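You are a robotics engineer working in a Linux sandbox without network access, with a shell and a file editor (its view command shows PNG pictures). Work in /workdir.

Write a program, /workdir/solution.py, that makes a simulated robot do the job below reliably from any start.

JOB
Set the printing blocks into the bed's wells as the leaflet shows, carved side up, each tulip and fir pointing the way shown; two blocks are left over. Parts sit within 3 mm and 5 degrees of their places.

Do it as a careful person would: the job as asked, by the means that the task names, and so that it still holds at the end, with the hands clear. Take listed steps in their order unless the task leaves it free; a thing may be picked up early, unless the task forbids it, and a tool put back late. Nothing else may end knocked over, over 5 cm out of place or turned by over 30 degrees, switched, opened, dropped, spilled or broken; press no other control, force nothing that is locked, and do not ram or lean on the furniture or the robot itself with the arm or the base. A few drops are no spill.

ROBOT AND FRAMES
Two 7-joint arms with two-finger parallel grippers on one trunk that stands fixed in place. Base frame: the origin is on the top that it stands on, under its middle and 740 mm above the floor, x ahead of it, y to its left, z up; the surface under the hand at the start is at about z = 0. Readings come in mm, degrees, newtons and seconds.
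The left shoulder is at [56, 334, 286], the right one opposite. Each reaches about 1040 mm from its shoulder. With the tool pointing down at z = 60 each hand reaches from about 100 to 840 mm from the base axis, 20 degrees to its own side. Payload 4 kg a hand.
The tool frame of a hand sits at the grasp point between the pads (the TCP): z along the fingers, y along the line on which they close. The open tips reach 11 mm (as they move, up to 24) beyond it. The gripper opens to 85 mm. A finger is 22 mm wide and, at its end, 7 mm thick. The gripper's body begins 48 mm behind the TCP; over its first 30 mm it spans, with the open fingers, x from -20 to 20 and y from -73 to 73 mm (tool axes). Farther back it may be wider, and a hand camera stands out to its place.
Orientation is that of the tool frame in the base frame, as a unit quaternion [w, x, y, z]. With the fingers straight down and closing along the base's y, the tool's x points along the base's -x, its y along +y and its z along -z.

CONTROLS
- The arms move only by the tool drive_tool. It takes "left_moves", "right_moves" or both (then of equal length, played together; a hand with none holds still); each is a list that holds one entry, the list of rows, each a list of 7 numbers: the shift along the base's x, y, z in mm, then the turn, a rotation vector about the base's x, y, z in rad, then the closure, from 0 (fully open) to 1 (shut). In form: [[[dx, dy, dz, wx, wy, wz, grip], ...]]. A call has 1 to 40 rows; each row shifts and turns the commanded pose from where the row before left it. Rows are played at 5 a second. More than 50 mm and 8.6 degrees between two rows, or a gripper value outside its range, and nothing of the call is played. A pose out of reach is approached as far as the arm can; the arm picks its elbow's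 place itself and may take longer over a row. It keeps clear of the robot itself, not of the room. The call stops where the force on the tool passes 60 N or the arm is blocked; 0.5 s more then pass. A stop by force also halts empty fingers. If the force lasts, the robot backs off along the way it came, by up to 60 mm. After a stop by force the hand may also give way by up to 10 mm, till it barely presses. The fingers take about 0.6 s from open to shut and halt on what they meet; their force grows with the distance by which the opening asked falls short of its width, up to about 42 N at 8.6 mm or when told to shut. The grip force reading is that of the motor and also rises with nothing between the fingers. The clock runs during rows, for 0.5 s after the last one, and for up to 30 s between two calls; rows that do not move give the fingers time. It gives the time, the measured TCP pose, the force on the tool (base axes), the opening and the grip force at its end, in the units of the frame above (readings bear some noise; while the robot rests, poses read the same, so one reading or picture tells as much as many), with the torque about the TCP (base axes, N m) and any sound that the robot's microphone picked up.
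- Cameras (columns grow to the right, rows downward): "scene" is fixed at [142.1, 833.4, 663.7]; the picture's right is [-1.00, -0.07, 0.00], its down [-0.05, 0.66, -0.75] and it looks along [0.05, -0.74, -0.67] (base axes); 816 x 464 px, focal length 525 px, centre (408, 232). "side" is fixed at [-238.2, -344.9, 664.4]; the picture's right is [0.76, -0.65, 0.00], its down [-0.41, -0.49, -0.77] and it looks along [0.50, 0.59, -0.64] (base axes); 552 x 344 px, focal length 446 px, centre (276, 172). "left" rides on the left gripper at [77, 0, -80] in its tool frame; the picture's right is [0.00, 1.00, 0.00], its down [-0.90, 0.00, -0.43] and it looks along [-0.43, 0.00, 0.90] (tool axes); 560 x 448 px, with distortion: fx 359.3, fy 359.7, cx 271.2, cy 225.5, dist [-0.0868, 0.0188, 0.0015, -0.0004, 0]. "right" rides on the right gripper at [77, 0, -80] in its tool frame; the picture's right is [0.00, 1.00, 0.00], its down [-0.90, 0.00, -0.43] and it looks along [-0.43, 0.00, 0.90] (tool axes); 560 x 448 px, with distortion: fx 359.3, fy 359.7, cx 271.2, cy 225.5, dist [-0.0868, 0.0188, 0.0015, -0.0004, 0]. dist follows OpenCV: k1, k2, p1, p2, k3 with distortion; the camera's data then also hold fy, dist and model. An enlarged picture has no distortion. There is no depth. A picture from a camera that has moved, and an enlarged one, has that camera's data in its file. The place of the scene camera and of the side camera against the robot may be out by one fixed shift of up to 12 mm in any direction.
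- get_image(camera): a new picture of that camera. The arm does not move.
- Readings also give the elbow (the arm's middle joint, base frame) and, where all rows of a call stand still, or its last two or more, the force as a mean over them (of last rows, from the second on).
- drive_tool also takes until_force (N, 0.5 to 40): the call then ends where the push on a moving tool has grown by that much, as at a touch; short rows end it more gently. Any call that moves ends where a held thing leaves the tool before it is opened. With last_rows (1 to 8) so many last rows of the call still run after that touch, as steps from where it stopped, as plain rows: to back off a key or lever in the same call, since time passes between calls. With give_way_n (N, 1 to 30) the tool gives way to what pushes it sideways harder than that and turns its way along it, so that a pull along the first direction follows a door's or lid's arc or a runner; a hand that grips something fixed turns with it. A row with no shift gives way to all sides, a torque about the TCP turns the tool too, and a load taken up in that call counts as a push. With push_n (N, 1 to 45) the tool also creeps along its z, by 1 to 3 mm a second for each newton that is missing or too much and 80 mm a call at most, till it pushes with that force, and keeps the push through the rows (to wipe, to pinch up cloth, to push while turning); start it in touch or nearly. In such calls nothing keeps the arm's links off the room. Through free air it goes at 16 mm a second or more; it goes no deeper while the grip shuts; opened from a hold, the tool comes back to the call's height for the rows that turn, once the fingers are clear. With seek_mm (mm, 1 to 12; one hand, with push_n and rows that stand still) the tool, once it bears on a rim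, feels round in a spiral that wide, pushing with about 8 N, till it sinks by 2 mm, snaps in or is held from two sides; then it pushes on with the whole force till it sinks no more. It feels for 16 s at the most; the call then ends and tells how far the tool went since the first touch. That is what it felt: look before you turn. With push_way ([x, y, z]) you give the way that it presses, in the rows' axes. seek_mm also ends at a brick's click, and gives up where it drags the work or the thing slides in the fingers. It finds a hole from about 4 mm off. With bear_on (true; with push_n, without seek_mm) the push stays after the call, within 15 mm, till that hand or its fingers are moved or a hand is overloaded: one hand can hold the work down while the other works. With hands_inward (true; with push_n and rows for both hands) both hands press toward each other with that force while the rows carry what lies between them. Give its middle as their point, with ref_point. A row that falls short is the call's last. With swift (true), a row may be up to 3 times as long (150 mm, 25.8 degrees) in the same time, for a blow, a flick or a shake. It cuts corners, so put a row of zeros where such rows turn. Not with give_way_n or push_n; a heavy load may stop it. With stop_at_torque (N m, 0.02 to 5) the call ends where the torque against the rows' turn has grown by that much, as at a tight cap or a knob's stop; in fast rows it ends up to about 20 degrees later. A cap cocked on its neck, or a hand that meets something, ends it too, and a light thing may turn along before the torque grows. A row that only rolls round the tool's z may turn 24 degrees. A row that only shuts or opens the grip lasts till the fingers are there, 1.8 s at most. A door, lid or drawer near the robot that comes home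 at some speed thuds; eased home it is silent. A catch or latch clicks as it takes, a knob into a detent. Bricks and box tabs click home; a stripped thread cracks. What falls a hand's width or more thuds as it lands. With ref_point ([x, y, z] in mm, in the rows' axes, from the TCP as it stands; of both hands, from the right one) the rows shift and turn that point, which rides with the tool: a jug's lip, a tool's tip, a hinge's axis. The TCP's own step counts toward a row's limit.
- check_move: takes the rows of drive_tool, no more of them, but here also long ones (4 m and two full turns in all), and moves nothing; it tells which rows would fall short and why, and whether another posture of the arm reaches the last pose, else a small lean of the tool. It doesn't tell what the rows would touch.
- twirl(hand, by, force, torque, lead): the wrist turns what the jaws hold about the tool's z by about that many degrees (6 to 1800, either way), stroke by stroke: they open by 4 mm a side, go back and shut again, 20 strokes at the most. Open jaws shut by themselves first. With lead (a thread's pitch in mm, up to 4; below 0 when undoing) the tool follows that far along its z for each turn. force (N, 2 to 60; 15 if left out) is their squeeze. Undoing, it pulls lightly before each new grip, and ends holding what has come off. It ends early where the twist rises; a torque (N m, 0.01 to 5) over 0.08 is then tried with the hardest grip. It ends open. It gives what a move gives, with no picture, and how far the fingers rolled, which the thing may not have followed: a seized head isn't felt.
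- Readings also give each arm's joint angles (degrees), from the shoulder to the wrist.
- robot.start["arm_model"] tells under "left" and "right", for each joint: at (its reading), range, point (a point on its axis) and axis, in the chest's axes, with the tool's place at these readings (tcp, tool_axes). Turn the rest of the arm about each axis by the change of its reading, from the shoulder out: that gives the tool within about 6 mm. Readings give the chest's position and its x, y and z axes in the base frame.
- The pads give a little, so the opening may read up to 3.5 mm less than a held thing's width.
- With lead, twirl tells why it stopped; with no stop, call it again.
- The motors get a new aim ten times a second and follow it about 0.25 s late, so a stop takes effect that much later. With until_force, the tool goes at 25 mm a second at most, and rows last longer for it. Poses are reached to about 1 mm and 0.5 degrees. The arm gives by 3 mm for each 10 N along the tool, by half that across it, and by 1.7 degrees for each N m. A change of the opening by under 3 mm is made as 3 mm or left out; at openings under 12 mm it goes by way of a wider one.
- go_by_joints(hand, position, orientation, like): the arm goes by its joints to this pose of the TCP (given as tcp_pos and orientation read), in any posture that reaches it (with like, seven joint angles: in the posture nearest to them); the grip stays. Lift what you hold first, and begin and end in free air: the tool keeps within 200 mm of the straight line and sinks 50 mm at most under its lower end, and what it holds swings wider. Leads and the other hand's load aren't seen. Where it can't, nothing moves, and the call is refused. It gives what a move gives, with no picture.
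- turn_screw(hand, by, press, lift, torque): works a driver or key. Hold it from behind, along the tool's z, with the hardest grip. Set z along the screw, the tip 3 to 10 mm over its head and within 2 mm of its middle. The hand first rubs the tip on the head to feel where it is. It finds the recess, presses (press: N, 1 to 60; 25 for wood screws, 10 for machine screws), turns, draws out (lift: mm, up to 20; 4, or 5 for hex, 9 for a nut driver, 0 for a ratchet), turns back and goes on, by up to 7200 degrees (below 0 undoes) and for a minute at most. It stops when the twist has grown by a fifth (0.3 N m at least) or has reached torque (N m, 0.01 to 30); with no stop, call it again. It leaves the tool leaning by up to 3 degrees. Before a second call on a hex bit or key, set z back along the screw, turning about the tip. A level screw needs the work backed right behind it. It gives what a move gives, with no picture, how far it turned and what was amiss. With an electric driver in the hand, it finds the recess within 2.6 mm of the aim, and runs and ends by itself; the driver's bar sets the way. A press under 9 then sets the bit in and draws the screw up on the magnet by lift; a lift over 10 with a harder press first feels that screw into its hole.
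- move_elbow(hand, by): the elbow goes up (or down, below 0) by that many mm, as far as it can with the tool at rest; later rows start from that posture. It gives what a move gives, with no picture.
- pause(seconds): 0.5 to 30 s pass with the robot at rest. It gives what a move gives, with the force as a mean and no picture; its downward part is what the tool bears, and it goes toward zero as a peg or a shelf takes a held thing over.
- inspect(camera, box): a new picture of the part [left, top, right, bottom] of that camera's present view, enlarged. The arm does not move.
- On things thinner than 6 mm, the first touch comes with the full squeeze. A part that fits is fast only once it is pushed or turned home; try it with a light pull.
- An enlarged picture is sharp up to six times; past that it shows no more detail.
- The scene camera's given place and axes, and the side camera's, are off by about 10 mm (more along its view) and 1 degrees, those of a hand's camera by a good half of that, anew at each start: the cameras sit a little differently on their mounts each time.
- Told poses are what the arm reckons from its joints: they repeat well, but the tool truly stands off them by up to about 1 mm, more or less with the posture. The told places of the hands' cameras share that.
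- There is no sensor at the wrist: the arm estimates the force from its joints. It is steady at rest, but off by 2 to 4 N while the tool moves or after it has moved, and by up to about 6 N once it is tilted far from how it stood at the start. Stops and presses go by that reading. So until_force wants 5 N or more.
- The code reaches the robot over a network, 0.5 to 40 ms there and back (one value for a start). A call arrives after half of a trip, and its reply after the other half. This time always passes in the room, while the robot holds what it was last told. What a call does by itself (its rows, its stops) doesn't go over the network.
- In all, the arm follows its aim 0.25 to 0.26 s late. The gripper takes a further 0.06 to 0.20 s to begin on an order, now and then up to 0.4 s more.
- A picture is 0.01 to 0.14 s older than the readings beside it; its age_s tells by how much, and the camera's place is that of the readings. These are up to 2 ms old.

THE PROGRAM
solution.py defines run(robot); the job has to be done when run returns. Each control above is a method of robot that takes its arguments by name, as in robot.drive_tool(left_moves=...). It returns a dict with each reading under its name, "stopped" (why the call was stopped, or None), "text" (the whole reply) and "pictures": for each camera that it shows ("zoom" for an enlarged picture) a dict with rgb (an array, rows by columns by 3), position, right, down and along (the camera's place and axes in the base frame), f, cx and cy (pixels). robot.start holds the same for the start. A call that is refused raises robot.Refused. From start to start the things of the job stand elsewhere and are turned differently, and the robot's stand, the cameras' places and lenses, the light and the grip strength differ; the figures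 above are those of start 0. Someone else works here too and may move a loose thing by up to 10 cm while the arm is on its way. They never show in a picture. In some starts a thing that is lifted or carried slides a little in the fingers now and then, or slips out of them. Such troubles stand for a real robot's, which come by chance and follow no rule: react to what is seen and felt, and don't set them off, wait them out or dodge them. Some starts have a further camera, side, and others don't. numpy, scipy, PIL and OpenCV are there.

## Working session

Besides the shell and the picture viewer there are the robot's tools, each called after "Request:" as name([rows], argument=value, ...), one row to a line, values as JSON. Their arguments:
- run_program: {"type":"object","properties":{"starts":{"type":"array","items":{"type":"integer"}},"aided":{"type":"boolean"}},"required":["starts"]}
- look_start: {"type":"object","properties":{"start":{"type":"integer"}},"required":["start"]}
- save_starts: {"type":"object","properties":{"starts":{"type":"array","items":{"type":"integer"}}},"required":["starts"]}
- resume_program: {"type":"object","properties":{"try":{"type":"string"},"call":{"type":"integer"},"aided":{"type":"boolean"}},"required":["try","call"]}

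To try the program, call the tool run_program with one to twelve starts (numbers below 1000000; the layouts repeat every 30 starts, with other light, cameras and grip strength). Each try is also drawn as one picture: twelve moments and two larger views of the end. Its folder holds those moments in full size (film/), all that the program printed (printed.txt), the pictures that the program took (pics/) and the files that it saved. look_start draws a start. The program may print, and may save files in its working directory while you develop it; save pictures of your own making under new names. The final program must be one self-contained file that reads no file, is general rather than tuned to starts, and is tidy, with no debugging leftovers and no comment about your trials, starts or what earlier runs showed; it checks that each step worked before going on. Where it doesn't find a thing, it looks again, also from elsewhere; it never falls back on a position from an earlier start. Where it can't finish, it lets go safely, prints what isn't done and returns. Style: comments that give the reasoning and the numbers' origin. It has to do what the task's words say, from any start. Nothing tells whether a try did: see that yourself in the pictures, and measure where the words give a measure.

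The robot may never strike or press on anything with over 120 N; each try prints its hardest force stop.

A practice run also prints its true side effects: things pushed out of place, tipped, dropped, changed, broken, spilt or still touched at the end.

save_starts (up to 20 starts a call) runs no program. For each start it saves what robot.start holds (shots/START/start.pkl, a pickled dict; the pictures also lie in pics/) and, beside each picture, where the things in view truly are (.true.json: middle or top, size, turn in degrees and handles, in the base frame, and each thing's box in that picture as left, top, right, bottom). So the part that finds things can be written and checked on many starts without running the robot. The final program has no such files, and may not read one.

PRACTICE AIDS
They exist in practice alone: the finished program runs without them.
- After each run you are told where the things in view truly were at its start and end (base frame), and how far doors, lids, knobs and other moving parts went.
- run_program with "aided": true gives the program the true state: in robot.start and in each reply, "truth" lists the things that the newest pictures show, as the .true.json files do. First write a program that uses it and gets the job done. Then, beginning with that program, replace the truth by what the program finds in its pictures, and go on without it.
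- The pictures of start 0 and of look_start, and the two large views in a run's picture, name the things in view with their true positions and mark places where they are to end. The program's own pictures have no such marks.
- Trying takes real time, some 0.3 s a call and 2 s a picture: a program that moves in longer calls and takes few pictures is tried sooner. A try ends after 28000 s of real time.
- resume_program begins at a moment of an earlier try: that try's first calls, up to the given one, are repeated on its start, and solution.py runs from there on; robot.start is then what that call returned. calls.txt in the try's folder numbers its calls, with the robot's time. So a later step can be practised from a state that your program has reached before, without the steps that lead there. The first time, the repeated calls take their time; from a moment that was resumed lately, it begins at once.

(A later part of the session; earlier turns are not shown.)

```bash
cd /workdir && ls && wc -l src/*.py && cat build.sh && cat src/a_base.py
```

```text
__pycache__
bed0.npy
beds.pkl
build.sh
cases.pkl
col.py
core.py
f1.txt
f2.txt
f3.txt
fa.sh
fake.py
lay.py
m.npy
m1.py
m2.py
m3.py
m4.py
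m5.py
mount0.npy
pics
pole.py
rect.py
rl.py
runs
sheet.py
shots
show.py
solution.py
src
src_011
start0
t1.py
t10.py
t11.py
t2.py
t3.py
t4.py
t5.py
t6.py
t7.py
t8.py
t9.py
v
xl.py
   172 src/a_base.py
   526 src/b_vision.py
   476 src/c_arm.py
   108 src/d_plan.py
   103 src/dev.py
   560 src/e_job.py
  1945 total
#!/bin/bash
# ./build.sh -> tidy program; ./build.sh dev -> with the development harness
cd /workdir
cat src/a_base.py <(echo) src/b_vision.py src/c_arm.py src/d_plan.py src/e_job.py > solution.py
[ "$1" = dev ] && cat src/dev.py >> solution.py
python -m py_compile solution.py && wc -l solution.py
"""Set the printing blocks into the bed's wells as the leaflet shows.

The program finds the bed and the leaflet, reads the leaflet's FROM ABOVE panel, and fills the
wells column by column, the order of the leaflet's steps. A well has only 0.5 mm of play a side,
so each hand camera is first calibrated on the bed, and block and well are measured in one picture
just before the block goes in. A block that no single grasp can take to its well is first moved to
a free spot. Lengths are in mm, angles in degrees, poses are 4 x 4 matrices in the base frame.
"""
from collections import namedtuple
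from contextlib import suppress
from dataclasses import dataclass
from functools import cached_property, lru_cache
from itertools import islice, product

import cv2
import numpy as np
from scipy.optimize import least_squares
from scipy.spatial.transform import Rotation, Slerp

# ---- The things of the job, as measured in calibrated close-ups and by touch ----

# Block frame: origin in the middle of the bottom face, x the way the motif points, z up.
BLOCK_HALF, BODY_TOP, MOTIF_MIDDLE, MOTIF_TOP = 19.0, 23.0, 24.5, 26.0
# Left half of each motif's outline, from its tip back; the rosette is eight such petals.
HALF_OUTLINE = {
    "tulip": [(15.9, 0), (15.0, 1.15), (12.9, 2.35), (10.4, 3.15), (8.6, 3.4), (11.2, 6.65),
              (12.25, 9.05), (12.3, 10.35), (11.1, 10.7), (8.2, 10.15), (4.7, 8.45), (2.1, 6.4),
              (0.15, 3.85), (-1.1, 1.35), (-15.9, 1.35)],
    "fir": [(16.3, 0), (5.4, 7.0), (5.4, 3.5), (-3.1, 10.9), (-3.1, 4.9), (-12.0, 14.9),
            (-12.0, 2.05), (-16.5, 2.05)],
    "rosette": [(15.95, 0), (15.3, 1.05), (13.55, 2.1), (11.2, 2.85), (8.5, 2.85), (5.8, 2.05),
                (4.3, 1.05), (3.6, 0)],
    "lozenge": [(15.5, 0), (0, 15.5), (-15.5, 0)],
}
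# The colour channel in which a motif is darkest against the pale wood.
MOTIF_CHANNEL = {"tulip": 1, "fir": 0, "rosette": 0, "lozenge": 2}
# A quarter turn leaves these motifs as they are.
FOURFOLD = ("rosette", "lozenge")

# Bed frame: origin on the table under the middle of the wells, x toward the brass strip.
BED_TOP, WELL_FLOOR, WELL_HALF, PITCH = 20.0, 12.0, 19.5, 56.0
BED_BACK, BED_FRONT, BED_SIDE = -104.0, 110.0, 125.0
# Four columns of three from left to right, every second one dropped by half a pitch.
WELLS = [((1.25 - row - column % 2 / 2) * PITCH, (1.5 - column) * PITCH)
         for column in range(4) for row in range(3)]
# The wall stands some 465 mm behind the bed's middle, and a picture frame juts out from it.
WALL = 430.0
TABLE_BACK = -280.0  # on the robot's side the table goes on for at least 70 mm beyond this

# Leaflet frame: origin in the middle of the sheet's foot, x away from the reader, z up.
SHEET_HALF, SHEET_LENGTH, SHEET_SLANT, LEAFLET_DEPTH = 210.0, 306.0, 60.0, 193.0
PANEL = (66.0, -124.0)  # middle of the FROM ABOVE panel: up the sheet, and to the left


class Trouble(Exception):
    """A step has not worked; the text says which."""


class Astray(Exception):
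    """A block is neither in the fingers nor at a known place; the text says why."""


# ---- Poses ----

def turn(axes, degrees):
    return Rotation.from_euler(axes, degrees, degrees=True).as_matrix()


def frame(rotation=np.eye(3), position=(0.0, 0.0, 0.0)):
    """A pose, or a stack of them."""
    rotation, position = np.asarray(rotation), np.asarray(position)
    pose = np.zeros(np.broadcast_shapes(rotation.shape[:-2], position.shape[:-1]) + (4, 4))
    pose[..., :3, :3], pose[..., :3, 3], pose[..., 3, 3] = rotation, position, 1.0
    return pose


def level(x, y, z=0.0, yaw=0.0):
    c, s = np.cos(np.radians(yaw)), np.sin(np.radians(yaw))
    return np.array([[c, -s, 0, x], [s, c, 0, y], [0, 0, 1, z], [0, 0, 0, 1.0]])


def nudge(six):
    """The pose of a shift and a rotation vector in degrees."""
    return frame(Rotation.from_rotvec(six[..., 3:], degrees=True).as_matrix(), six[..., :3])


def raised(pose, by):
    return level(0, 0, by) @ pose


def carry(pose, points):
    """Points of a frame (or of a stack of frames) in the frame's parent."""
    points = np.asarray(points, float)
    if pose.ndim == 2:
        return points @ pose[:3, :3].T + pose[:3, 3]
    return points @ np.swapaxes(pose[:, :3, :3], 1, 2) + pose[:, None, :3, 3]


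inverse = np.linalg.inv


def norm(vectors):
    return np.sqrt(np.sum(np.square(vectors), axis=-1))


def unit(vectors):
    return vectors / (norm(vectors)[..., None] + 1e-9)


def wrap(degrees, period=360.0):
    return (degrees + period / 2) % period - period / 2


def bearing(vector):
    return np.degrees(np.arctan2(vector[..., 1], vector[..., 0]))


def yaw_of(pose):
    return bearing(pose[..., :3, 0])


def tilt_of(pose):
    return np.degrees(np.arccos(np.clip(pose[2, 2], -1, 1)))


def angle_between(one, other):
    return np.degrees(Rotation.from_matrix(one[:3, :3].T @ other[:3, :3]).magnitude())


def apart(one, other):
    """How far two poses are apart, seen from above."""
    return norm(one[:2, 3] - other[:2, 3])


def lattice(xs, ys, z=0.0):
    x, y = np.meshgrid(xs, ys, indexing="ij")
    return np.stack([x, y, np.full(x.shape, z)], axis=-1)


def corners(low, high):
    return np.array(list(product(*zip(low, high))), float)


BLOCK_CORNERS = corners((-BLOCK_HALF, -BLOCK_HALF, 0), (BLOCK_HALF, BLOCK_HALF, MOTIF_TOP))
BODY_MIDDLE = np.array([0, 0, BODY_TOP / 2])


def middle_of(block):
    return carry(block, BODY_MIDDLE)


def about_middle(moves):
    """Moves in a block's frame, turning about its middle instead of its origin."""
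    return frame(position=BODY_MIDDLE) @ moves @ frame(position=-BODY_MIDDLE)


def is_level(block):
    """Whether a block stands flat, carved side up, on the table or in a well or on the bed."""
    return tilt_of(block) < 4 and block[2, 3] < BED_TOP + 4


def over_bed(bed, points, margin=0.0):
    local = carry(inverse(bed), points)
    return ((local[..., 0] > BED_BACK - margin) & (local[..., 0] < BED_FRONT + margin)
            & (abs(local[..., 1]) < BED_SIDE + margin))


def sheet_of(leaflet):
    """The printed side's frame: x up the sheet, y to the reader's left, z out of the paper."""
    return leaflet @ frame(turn("y", -SHEET_SLANT))
```

```bash
cd /workdir && cat src/b_vision.py
```

```text
# ---- Pictures ----

CLEAR_OF_FINGERS = 0.65  # the fingers, as grey as the table, fill the lowest third of a hand picture


class View:
    """A picture and its camera; `mount` takes the camera's told pose to its true one."""

    def __init__(self, picture, mount=np.eye(4)):
        self.rgb = np.ascontiguousarray(picture["rgb"])
        axes = np.array([picture["right"], picture["down"], picture["along"]]).T
        self.told = frame(Rotation.from_matrix(axes).as_matrix(), picture["position"])
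        self.pose = self.told @ mount
        self.focal = np.array([picture["f"], picture.get("fy", picture["f"])], float)
        self.centre = np.array([picture["cx"], picture["cy"]], float)
        self.dist = np.array(picture.get("dist", np.zeros(5)), float)
        self.size = np.array(self.rgb.shape[1::-1])

    @property
    def eye(self):
        return self.pose[:3, 3]

    def pixels(self, points, pose=None):
        pose = self.pose if pose is None else pose
        local = (np.asarray(points, float) - pose[:3, 3]) @ pose[:3, :3]
        depth = np.maximum(local[..., 2], 1e-3)
        x, y = local[..., 0] / depth, local[..., 1] / depth
        k1, k2, p1, p2, k3 = self.dist
        r2 = np.minimum(x * x + y * y, 1.5)  # the lens model folds over far outside the picture
        radial = 1 + r2 * (k1 + r2 * (k2 + r2 * k3))
        x, y = np.clip(x, -5, 5), np.clip(y, -5, 5)
        bent = np.stack([x * radial + 2 * p1 * x * y + p2 * (r2 + 2 * x * x),
                         y * radial + 2 * p2 * x * y + p1 * (r2 + 2 * y * y)], axis=-1)
        return bent * self.focal + self.centre

    def on_plane(self, pixel, z):
        """The point at height z that a pixel shows, or None where it looks over the horizon."""
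        plain = ((np.asarray(pixel, float) - self.centre) / self.focal).reshape(1, 1, 2)
        ray = self.pose[:3, :3] @ [*cv2.undistortPoints(plain, np.eye(3), self.dist).ravel(), 1]
        return self.eye + ray * (z - self.eye[2]) / ray[2] if ray[2] < -0.1 else None

    def shows(self, points, border=0):
        pixels = self.pixels(points)
        return np.all((pixels >= border) & (pixels <= self.size - 1 - border), axis=-1)

    def sample(self, image, points):
        """An image of this view at a grid of points in space; zero outside the picture."""
        return pick_up(image, self.pixels(points), cv2.INTER_LINEAR)

    def blot(self, solids):
        """A mask of the pixels that convex solids hide; each is given by its corners, or more points."""
        mask = np.zeros(self.rgb.shape[:2], np.uint8)
        for points in (solid[self.shows(solid, -400)] for solid in solids):
            if len(points):
                cv2.fillConvexPoly(mask, cv2.convexHull(self.pixels(points).astype(np.int32)), 1)
        return cv2.dilate(mask, np.ones((7, 7), np.uint8))

    @cached_property
    def tones(self):
        """log(R/G) and log(B/G) less the colour cast, and the brightness over the table's."""
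        logs = np.log(cv2.GaussianBlur(self.rgb.astype(np.float32), (0, 0), 0.6) + 8)
        red, blue = logs[..., 0] - logs[..., 1], logs[..., 2] - logs[..., 1]
        bright = np.exp(logs.max(axis=2))
        grey = (np.hypot(red, blue) < 0.16) & (bright > 50) & (bright < 240)
        if grey.mean() > 0.05:
            red, blue = red - np.median(red[grey]), blue - np.median(blue[grey])
        # The table is the darker part of what is grey; paper, wall and arms are far paler.
        table = grey & (bright < 165)
        return red, blue, bright / (np.median(bright[table]) if table.mean() > 0.03 else 100.0)

    @cached_property
    def masks(self):
        """Colour classes. Typical (red, blue) tones: tulip (0.9, -0.1), fir (-0.5, -0.5), rosette
        (-0.25, 0.55), lozenge (0.15, -0.9), block wood (0.15, -0.3), bed (0.35, -0.3)."""
        red, blue, bright = self.tones
        grey = np.hypot(red, blue) < 0.14
        glare = self.rgb[..., :2].min(axis=2) > 235  # a block's top may be too bright to show a colour
        classes = {
            "tulip": (red > 0.48) & (red + blue > 0.25),
            "fir": (red < -0.15) & (blue < -0.2),
            "rosette": (blue > 0.2) & (blue - red > 0.36),
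            "lozenge": (blue < -0.6) & (red > -0.05) & (red < 0.1 - 0.2 * blue) & (bright > 1.4),
            "wood": (red > -0.02) & (red < 0.4) & (blue < -0.1) & (red + blue < 0.03) & (bright > 1.2) | glare,
            # Any face of a block, lit or shaded, is yellower than the bed's pinkish brown.
            "timber": (red + blue < -0.04) & (blue < -0.1) & (red > -0.05) & (bright > 0.4) | glare,
            "brown": (red > 0.17) & (red < 0.7) & (blue < -0.06) & (red + blue > -0.12),
            "table": grey & (bright > 0.45) & (bright < 1.45),
            "white": (np.hypot(red, blue) < 0.2) & (bright > 1.5),
        }
        return {name: mask.astype(np.float32) for name, mask in classes.items()}

    @cached_property
    def shades(self):
        """The colour channels, smoothed for finding edges."""
        return cv2.split(cv2.GaussianBlur(self.rgb.astype(np.float32), (0, 0), 0.8))


def pick_up(image, pixels, interpolation):
    return cv2.remap(image, np.clip(pixels, -9, 9999).astype(np.float32), None, interpolation)


def standard(samples):
    """Sample vectors scaled so that their products are correlations."""
    return unit(samples - np.mean(samples, axis=-1, keepdims=True))


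# ---- Fitting known outlines to edges ----

def find_edges(view, shade, points, normals, up, reach, hidden=None):
    """Look for a dark-to-bright step along each outline point's normal, within `reach` pixels.

    Returns a function that measures in pixels how far the (moved) points lie from the steps found.
    """
    pixels = view.pixels(points)
    along = view.pixels(points + np.cross(up, normals)) - pixels
    across = unit(along[:, ::-1] * [-1, 1])
    across *= np.sign(np.sum((view.pixels(points + normals) - pixels) * across, axis=1))[:, None]
    offsets = np.arange(-reach - 0.5, reach + 0.6, 0.25)
    lines = pixels[:, None] + offsets[:, None] * across[:, None]
    profile = sum(pick_up(shade, lines + side * along[:, None], cv2.INTER_CUBIC)
                  for side in (-0.5, 0, 0.5)) / 3
    slope = profile[:, 4:] - profile[:, :-4]
    rows = np.arange(len(points))
    best = slope.argmax(axis=1)
    inner = np.clip(best, 1, slope.shape[1] - 2)
    before, peak, after = (slope[rows, inner + k] for k in (-1, 0, 1))
    offset = offsets[inner + 2] + 0.125 * (before - after) / np.minimum(before - 2 * peak + after, -1e-6)
    found = (best == inner) & (peak > 0.03 * profile.mean(axis=1)) & view.shows(points, reach + 4)
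    if hidden is not None:
        found &= pick_up(hidden, pixels[None], cv2.INTER_NEAREST)[0] == 0
    steps, across = (pixels + offset[:, None] * across)[found], across[found]
    return lambda moved, pose=None: np.sum((view.pixels(moved[found], pose) - steps) * across, axis=1)


def settle(misses, start, spread, reach):
    """Robust least squares on edge misses, with each unknown held to zero within its spread."""
    spread = np.asarray(spread, float)

    def residuals(values):
        miss = misses(values) / (0.15 * reach)
        # Cauchy loss on the misses only; 0.4 because neighbouring points share their errors.
        return np.concatenate([0.4 * np.sign(miss) * np.sqrt(np.log1p(miss * miss)), values / spread])

    return least_squares(residuals, start, x_scale=spread, method="lm", max_nfev=12 * (len(spread) + 1)).x


@lru_cache(None)
def motif_parts(kind):
    half = np.array(HALF_OUTLINE[kind], float)
    outline = np.vstack([half, half[::-1] * [1, -1]])
    if kind != "rosette":
        return [outline]
    return [outline @ turn("z", 45 * k)[:2, :2] for k in range(8)]


@lru_cache(None)
def motif_raster(kind):
    """The motif at 0.1 mm a pixel; rows run along x and columns along y, from -30 mm."""
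    raster = np.zeros((601, 601), np.uint8)
    for part in motif_parts(kind):
        cv2.fillPoly(raster, [np.round(part[:, ::-1] * 10 + 300).astype(np.int32)], 1)
    if kind == "rosette":
        cv2.circle(raster, (300, 300), 26, 1, -1)
    return raster


def on_motif(kind, points):
    index = np.clip(np.round(points[..., :2] * 10 + 300).astype(int), 0, 600)
    return motif_raster(kind)[index[..., 0], index[..., 1]] > 0


@lru_cache(None)
def motif_edges(kind):
    """Points about 1.5 mm apart along the motif's outline, and their outward normals."""
    points, normals = [], []
    for part in motif_parts(kind):
        for start, end in zip(part, np.roll(part, -1, axis=0)):
            count = int(norm(end - start) / 1.5)
            for share in (np.arange(count) + 1) / (count + 1):
                points.append([*(start + share * (end - start)), 0])
                normals.append([*unit((end - start)[::-1] * [1, -1]), 0])
    return np.array(points), np.array(normals)


def motif_silhouette(kind, eye):
    """The outline points of the raised motif that an eye (block frame) sees against the wood."""
    points, normals = motif_edges(kind)
    slant = (eye - points)[:, :2] / max(eye[2] - MOTIF_TOP, 1.0)
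    # A flank that faces the eye shows, so there the silhouette runs along the flank's foot.
    height = np.where(np.sum(slant * normals[:, :2], axis=1) > 0, BODY_TOP, MOTIF_TOP)
    beside = points[:, :2] + normals[:, :2]
    free = np.ones(len(points), bool)
    for z in np.linspace(MOTIF_TOP, BODY_TOP, 4):
        ray = beside + slant * (z - height)[:, None]
        free &= ~on_motif(kind, ray)
    free &= abs(ray).max(axis=1) < BLOCK_HALF - 1
    return np.column_stack([points[:, :2], height])[free], normals[free]


def fit_block(view, kind, guess, spread, reaches=(4, 2.5, 1.5)):
    """Refine a block's pose; `spread` tells how far it may be off (shift and turn, own axes).

    Returns the share of the motif's outline that lies on edges of the picture, and the pose.
    """
    def misses(v):
        return miss(carry(guess @ nudge(v[:6]), points + v[6] * normals))

    values = np.zeros(7)  # the last is a swelling of the outline, which takes up blur and glare
    for reach in reaches:
        pose = guess @ nudge(values[:6])
        points, normals = motif_silhouette(kind, carry(inverse(pose), view.eye))
        if len(points) < 12:
            return 0.0, pose
        miss = find_edges(view, view.shades[MOTIF_CHANNEL[kind]], carry(pose, points + values[6] * normals),
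                          normals @ pose[:3, :3].T, pose[:3, 2], reach)
        values = settle(misses, values, [*spread, 0.25], reach)
    return np.sum(abs(misses(values)) < 0.7) / len(points), guess @ nudge(values[:6])


# Each well's rim as points with normals that lead out of the well, which is the darker side.
RIM_NORMALS = np.repeat([(1.0, 0, 0), (0, 1, 0), (-1, 0, 0), (0, -1, 0)], 7, axis=0)
RIM_POINTS = (WELL_HALF * RIM_NORMALS + [0, 0, BED_TOP]
              + np.tile(np.linspace(-15, 15, 7), 4)[:, None] * np.cross([0, 0, 1], RIM_NORMALS))


def fit_bed(views, bed, spread, reaches, solids=()):
    """Fit the wells' rims in views of one camera, leaving out what the solids hide.

    `spread` is for the bed's x, y and yaw, and for a shift and turn of the camera on its mount.
    Returns the bed's pose, that change of the mount, and how many rim points lie on edges.
    """
    points = np.vstack([RIM_POINTS + [x, y, 0] for x, y in WELLS])
    normals = np.tile(RIM_NORMALS, (len(WELLS), 1))
    shades, hidden = [view.shades[0] for view in views], [view.blot(solids) for view in views]
    origins = [view.pose for view in views]

    def unpack(v):
        return bed @ level(v[0], v[1], 0, v[2]), nudge(v[3:]) if len(v) > 3 else np.eye(4)

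    def misses(v):
        pose, mount = unpack(v)
        return np.concatenate([miss(carry(pose, points), origin @ mount) for miss, origin in zip(edges, origins)])

    values = np.zeros(len(spread))
    for reach in reaches:
        pose, mount = unpack(values)
        for view, origin in zip(views, origins):
            view.pose = origin @ mount
        edges = [find_edges(view, shade, carry(pose, points), normals @ pose[:3, :3].T, pose[:3, 2], reach, mask)
                 for view, shade, mask in zip(views, shades, hidden)]
        values = settle(misses, values, spread, reach)
    return *unpack(values), int(np.sum(abs(misses(values)) < 0.7))


# ---- Finding things without a first guess ----

PATCH = lattice(np.arange(-26.0, 27), np.arange(-26.0, 27))
PATCH_RIM = (norm(PATCH) > 18) & (norm(PATCH) < 26)
PATCH_YAWS = np.arange(0.0, 360, 5)


@lru_cache(None)
def block_templates(kind):
    """For each yaw: the motif and the top face in a patch centred on the motif, and that centre."""
    centre = np.array([*(np.argwhere(motif_raster(kind)).mean(axis=0) / 10 - 30), 0])
    local = [PATCH @ turn("z", yaw) + centre for yaw in PATCH_YAWS]
    motifs = [cv2.GaussianBlur(on_motif(kind, p).astype(np.float32), (0, 0), 1.0).ravel() for p in local]
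    tops = [(abs(p).max(axis=-1) < BLOCK_HALF)[PATCH_RIM].astype(np.float32) for p in local]
    return standard(np.array(motifs)), standard(np.array(tops)), centre


def motif_blobs(view):
    """(kind, pixel, area in pixels) of each patch of a motif's colour."""
    for kind in HALF_OUTLINE:
        mask = view.masks[kind].astype(np.uint8)
        _, labels, stats, _ = cv2.connectedComponentsWithStats(
            cv2.morphologyEx(mask, cv2.MORPH_CLOSE, np.ones((5, 5), np.uint8)))
        for label, (left, top, width, height, area) in enumerate(stats):
            if label and area >= 12:
                window = np.s_[top:top + height, left:left + width]
                own = np.argwhere((labels[window] == label) & (mask[window] > 0))
                if len(own) >= 10:
                    yield kind, own.mean(axis=0)[::-1] + [left, top], len(own)


def match_block(view, kind, plane):
    """The block that best explains a motif centred in a plane, and its score (up to 1)."""
    motifs, tops, centre = block_templates(kind)
    patch = cv2.GaussianBlur(view.sample(view.masks[kind], carry(plane, PATCH)), (0, 0), 0.8)
    motif_score = motifs @ standard(patch.ravel())
    # The square top face tells the yaw where the motif can't: a rosette repeats every 45 degrees.
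    face = view.sample(view.masks["wood"] * view.shades[1], carry(plane, PATCH - [0, 0, 1.5]))
    face_score = tops @ standard(face[PATCH_RIM])
    best = np.argmax(motif_score + 0.5 * face_score)
    pose = plane @ level(0, 0, -MOTIF_MIDDLE, PATCH_YAWS[best]) @ frame(position=-centre)
    return pose, motif_score[best] if face_score[best] > 0.25 else 0.0


def best_placement(layers, kernels, origin, cell, yaws, allowed=True):
    """Slide and turn kernels (functions of local x, y) over top-down maps; the best pose."""
    reach = np.arange(-260 // cell, 260 // cell + 1) * cell
    grid = lattice(reach, reach)
    best = (-np.inf, None)
    for yaw in yaws:
        local = grid @ turn("z", yaw)
        score = sum(cv2.filter2D(layer, -1, kernel(local[..., 0], local[..., 1]).astype(np.float32),
                                 borderType=cv2.BORDER_CONSTANT) for layer, kernel in zip(layers, kernels))
        index = np.unravel_index(np.where(allowed, score, -np.inf).argmax(), score.shape)
        if score[index] > best[0]:
            best = (score[index], level(*(origin + cell * np.array(index)), 0, yaw))
    return best[1]


def top_down(views, name, middle, half, cell, z):
    """The share of views in which each cell of a square at height z has a colour class."""
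    steps = np.arange(-half, half + 1, cell)
    grid = lattice(middle[0] + steps, middle[1] + steps, z)
    shown = sum(view.shows(grid) for view in views)
    return (sum(view.sample(view.masks[name], grid) for view in views) / np.maximum(shown, 1)).astype(np.float32)


def find_bed(views, middle, half, cell, yaws):
    """The bed is a brown rectangle with bare table round it."""
    def inside(x, y, margin=0):
        return (x > BED_BACK - margin) & (x < -BED_BACK + margin) & (abs(y) < BED_SIDE + margin)

    def brown(x, y):
        ring = inside(x, y, 30) & ~inside(x, y)
        return inside(x, y) / inside(x, y).sum() - ring / ring.sum()

    layers = [top_down(views, name, middle, half, cell, BED_TOP) for name in ("brown", "table")]
    return best_placement(layers, [brown, lambda x, y: -brown(x, y)], np.subtract(middle, half), cell, yaws)


def find_wells(view, bed):
    """Place a roughly known bed to about 2 mm by the dark-to-bright steps at its wells' rims."""
    steps = np.arange(-190.0, 191, 2)
    grid = lattice(bed[0, 3] + steps, bed[1, 3] + steps, BED_TOP)
    light = np.log(view.sample(view.shades[0], grid) + 8)
    brown = cv2.erode(view.sample(view.masks["brown"], grid), np.ones((3, 3), np.uint8))
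    contrast = np.clip(light - cv2.GaussianBlur(light, (0, 0), 2), -0.1, 0.1) * brown

    def rims(x, y):
        outside = np.min([np.maximum(abs(x - u), abs(y - v)) for u, v in WELLS], axis=0) - WELL_HALF
        return np.sign(outside) * (abs(outside) < 4)

    def board(x, y):
        # A slight pull toward the brown board rules out a match that is off by a whole well.
        return 0.005 * ((x > BED_BACK) & (x < -BED_BACK) & (abs(y) < BED_SIDE))

    return best_placement([contrast, brown - view.sample(view.masks["table"], grid)], [rims, board],
                          grid[0, 0, :2], 2, yaw_of(bed) + np.arange(-12, 13, 1.5))


def with_brass_ahead(views, bed):
    """The wells look alike after a half turn, so the yellow strip has to tell the bed's way."""
    strip = lattice(np.arange(92.0, 124, 2), np.arange(-100.0, 101, 5), BED_TOP)

    def yellowness(pose):
        total = 0.0
        for view in views:
            red, blue, _ = view.tones
            total += view.sample(np.maximum(-blue - red - 0.15, 0), carry(pose, strip)).mean(axis=1).max()
        return total

    return max((bed, bed @ level(0, 0, 0, 180)), key=yellowness)


def find_leaflet(views, bed):
    """The sheet's foot is a white line with table before it and beyond its ends."""
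    def white(x, y):
        paper = (x > 0) & (x < 14) & (abs(y) < SHEET_HALF)
        before = (x < 0) & (x > -14) & (abs(y) < SHEET_HALF)
        beyond = (abs(x - 4) < 8) & (abs(y) > SHEET_HALF) & (abs(y) < SHEET_HALF + 40)
        return paper / paper.sum() - 0.75 * before / before.sum() - 0.25 * beyond / beyond.sum()

    # The leaflet stands behind the bed and faces about the same way, so only that strip is searched.
    middle, half, cell = carry(bed, (190, 0, 0))[:2], 420, 5
    steps = np.arange(-half, half + 1, cell)
    local = carry(inverse(bed), lattice(middle[0] + steps, middle[1] + steps))
    allowed = (local[..., 0] > BED_FRONT) & (local[..., 0] < WALL - 130) & (abs(local[..., 1]) < 200)
    layers = [top_down(views, name, middle, half, cell, 0.0) for name in ("white", "table")]
    return best_placement(layers, [white, lambda x, y: -white(x, y)], middle - half, cell,
                          yaw_of(bed) + np.arange(-24, 25, 2), allowed)


def panel_grid(leaflet):
    """Points on the sheet, 0.5 mm apart, over the FROM ABOVE panel (122 x 105 mm) and round it."""
    steps = np.arange(-95, 95, 0.5)
    return carry(sheet_of(leaflet), lattice(PANEL[0] + steps, PANEL[1] + steps))


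def read_panel(view, leaflet):
    """Each well's (kind, yaw in the bed frame) from the FROM ABOVE panel, or None if unclear."""
    grid = panel_grid(leaflet)
    # The panel is the dark rectangle round the expected place; opening takes off text and rules.
    palest = view.sample(view.rgb.min(axis=2).astype(np.float32), grid)
    dark = (palest < 0.65 * np.percentile(palest, 90)).astype(np.uint8)
    dark = cv2.morphologyEx(dark, cv2.MORPH_OPEN, np.ones((9, 9), np.uint8))
    shapes = [shape for shape in cv2.findContours(dark, cv2.RETR_LIST, cv2.CHAIN_APPROX_SIMPLE)[0]
              if cv2.pointPolygonTest(shape, (len(grid) / 2,) * 2, False) > 0 and cv2.contourArea(shape) > 35000]
    if not shapes:
        return None
    quad = cv2.approxPolyDP(cv2.convexHull(min(shapes, key=cv2.contourArea)), 12, True)[:, 0, ::-1]
    if len(quad) != 4:
        return None
    ahead, left = (quad > quad.mean(axis=0)).T
    model = np.column_stack([np.where(ahead, BED_FRONT, BED_BACK), np.where(left, BED_SIDE, -BED_SIDE)])
    to_picture = cv2.getPerspectiveTransform(model.astype(np.float32),
                                             view.pixels(grid[quad[:, 0], quad[:, 1]]).astype(np.float32))
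    cell = lattice(np.arange(-19.0, 20), np.arange(-19.0, 20))
    choices = [(kind, yaw) for kind in ("tulip", "fir") for yaw in (0, 90, 180, 270)] + [("rosette", 0)]
    pattern = []
    for well in WELLS:
        pixels = cv2.perspectiveTransform(lattice(np.arange(-23.0, 24), np.arange(-23.0, 24))[..., :2] + well,
                                          to_picture)
        scores = [cv2.matchTemplate(cv2.GaussianBlur(pick_up(view.masks[kind], pixels, cv2.INTER_LINEAR), (0, 0), 1),
                                    cv2.GaussianBlur(on_motif(kind, cell @ turn("z", yaw)).astype(np.float32), (0, 0), 1),
                                    cv2.TM_CCOEFF_NORMED).max() for kind, yaw in choices]
        second, first = np.sort(scores)[-2:]
        if first < 0.7 or first - second < 0.08:
            return None
        pattern.append(choices[np.argmax(scores)])
    return pattern




# ---- A fallen block, which may lie any way up and show no motif ----

def body_surface():
    """Points about 5 mm apart on the body's faces, and each one's outward normal times its area."""
    size = np.array([2 * BLOCK_HALF, 2 * BLOCK_HALF, BODY_TOP])
    points, areas = [], []
    for axis, sign in product(range(3), (-1, 1)):
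        counts = np.where(np.arange(3) == axis, 1, np.round(size / 5.5)).astype(int)
        face = np.array(list(product(*((np.arange(count) + 0.5) / count - 0.5 for count in counts))))
        face[:, axis] = sign / 2
        points += list(face * size + BODY_MIDDLE)
        areas += [sign * np.eye(3)[axis] * size.prod() / size[axis] / len(face)] * len(face)
    return np.array(points), np.array(areas)


SURFACE_POINTS, SURFACE_AREAS = body_surface()


def votes_for(view, kind, solids):
    """A map that is 1 on a block of this kind, -1 elsewhere, and 0 on known solids and the fingers."""
    wood = cv2.morphologyEx(np.maximum(view.masks["timber"], view.masks[kind]), cv2.MORPH_CLOSE, np.ones((7, 7)))
    votes = 2 * cv2.erode(wood, np.ones((3, 3))) - 1  # blur carries the wood's colour a pixel too far
    votes[view.blot(solids) > 0] = 0
    votes[int(CLEAR_OF_FINGERS * len(votes)):] = 0
    return cv2.GaussianBlur(votes, (0, 0), 1.5)


def strongest_vote(views, votes, place):
    """The point near a place at which the views most agree on a block, and their summed vote there."""
    steps = np.arange(-200.0, 201, 5)
    grid = np.vstack([lattice(place[0] + steps, place[1] + steps, z) for z in range(12, 60, 7)])
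    total = sum(view.sample(cv2.GaussianBlur(vote, (0, 0), 10), grid) for view, vote in zip(views, votes))
    # One view leaves the height open; the slight bias then picks a middling one.
    best = np.unravel_index((total - 0.005 * abs(grid[..., 2] - 25)).argmax(), total.shape)
    return grid[best], total[best]


def covered(views, votes, poses, middle):
    """For each pose, the votes on the pixels within the body's outline; a face at `middle` gives 1."""
    points, areas = carry(poses, SURFACE_POINTS), SURFACE_AREAS @ np.swapaxes(poses[:, :3, :3], 1, 2)
    total = 0.0
    for view, vote in zip(views, votes):
        rays = view.eye - points
        seen_as = np.maximum(np.sum(areas * rays, axis=-1), 0) / norm(rays) ** 3
        total += np.sum(seen_as * view.sample(vote, points), axis=1) * (norm(view.eye - middle) / 2 / BLOCK_HALF) ** 2
    return total / len(views)


def agreement(views, votes, pose):
    """From -1 to 1: how well the pixels that can tell bear out a body at this pose."""
    pro, both = (covered(views, maps, pose[None], middle_of(pose))[0] for maps in (votes, np.abs(votes)))
    return pro / max(both, 0.2)


def overlap(poses, bed, blocks):
    """By how much bodies at these poses cut into the table, the bed or other blocks; under 0 they float."""
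    half = np.array([BLOCK_HALF, BLOCK_HALF, BODY_TOP / 2])
    points = carry(poses, np.array(list(product((-1, 0, 1), repeat=3))) * half + BODY_MIDDLE)
    from_wells = abs(carry(inverse(bed), points)[..., None, :2] - WELLS).max(axis=-1).min(axis=-1)
    floor = np.where(from_wells < WELL_HALF + 1.5, WELL_FLOOR, BED_TOP) * over_bed(bed, points, -2)
    depths = [(half - abs(carry(inverse(block), points) - BODY_MIDDLE)).min(axis=-1)
              for block in blocks if apart(block, poses[0]) < 90]
    return np.max([floor - points[..., 2], *depths], axis=(0, 2))


def fit_body(views, votes, middle, bed, blocks):
    """The pose near a point at which a block's body covers most votes, and rests on something."""
    def merit(poses):
        depth = overlap(poses, bed, blocks)
        return covered(views, votes, poses, middle) - np.maximum.reduce([0.02 * (depth - 1), -0.01 * (depth + 3), 0 * depth])

    dice = np.random.default_rng(0)
    poses = frame(Rotation.random(1200, random_state=0).as_matrix(), middle) @ frame(position=-BODY_MIDDLE)
    merits = covered(views, votes, poses, middle)
    # The best starts are each improved by random steps, which shrink from 3 mm and 7.5 degrees.
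    for step, count in zip(np.geomspace(1, 0.06, 30), np.geomspace(40, 4, 30).astype(int)):
        poses = poses[np.argsort(-merits)[:count]]
        steps = step * dice.normal(size=(400 // count, count, 6)) * [3, 3, 3, 7.5, 7.5, 7.5]
        steps[0] = 0
        trials = poses @ about_middle(nudge(steps.reshape(-1, 6))).reshape(-1, count, 4, 4)
        merits = merit(trials.reshape(-1, 4, 4)).reshape(-1, count)
        poses, merits = trials[merits.argmax(axis=0), np.arange(count)], merits.max(axis=0)
    return poses[merits.argmax()]


def with_motif(views, votes, kind, pose):
    """Of the eight poses that give the same body, the one whose carved face best fits the views."""
    face = lattice(np.arange(-17.0, 18), np.arange(-17.0, 18), MOTIF_MIDDLE)
    expected = 1 + on_motif(kind, face)

    def evidence(guess):
        # A face that is seen to be blank counts a little against itself, and so for the other one.
        points = carry(guess, face)
        return sum(max(unit(view.eye - guess[:3, 3]) @ guess[:3, 2], 0) ** 0.5
                   * np.mean((expected * view.sample(view.masks[kind], points) - 0.1) * abs(view.sample(vote, points)))
                   for view, vote in zip(views, votes))

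    return max(pose @ about_middle(frame(turn("ZX", list(product((0, 90, 180, 270), (0, 180)))))), key=evidence)
```

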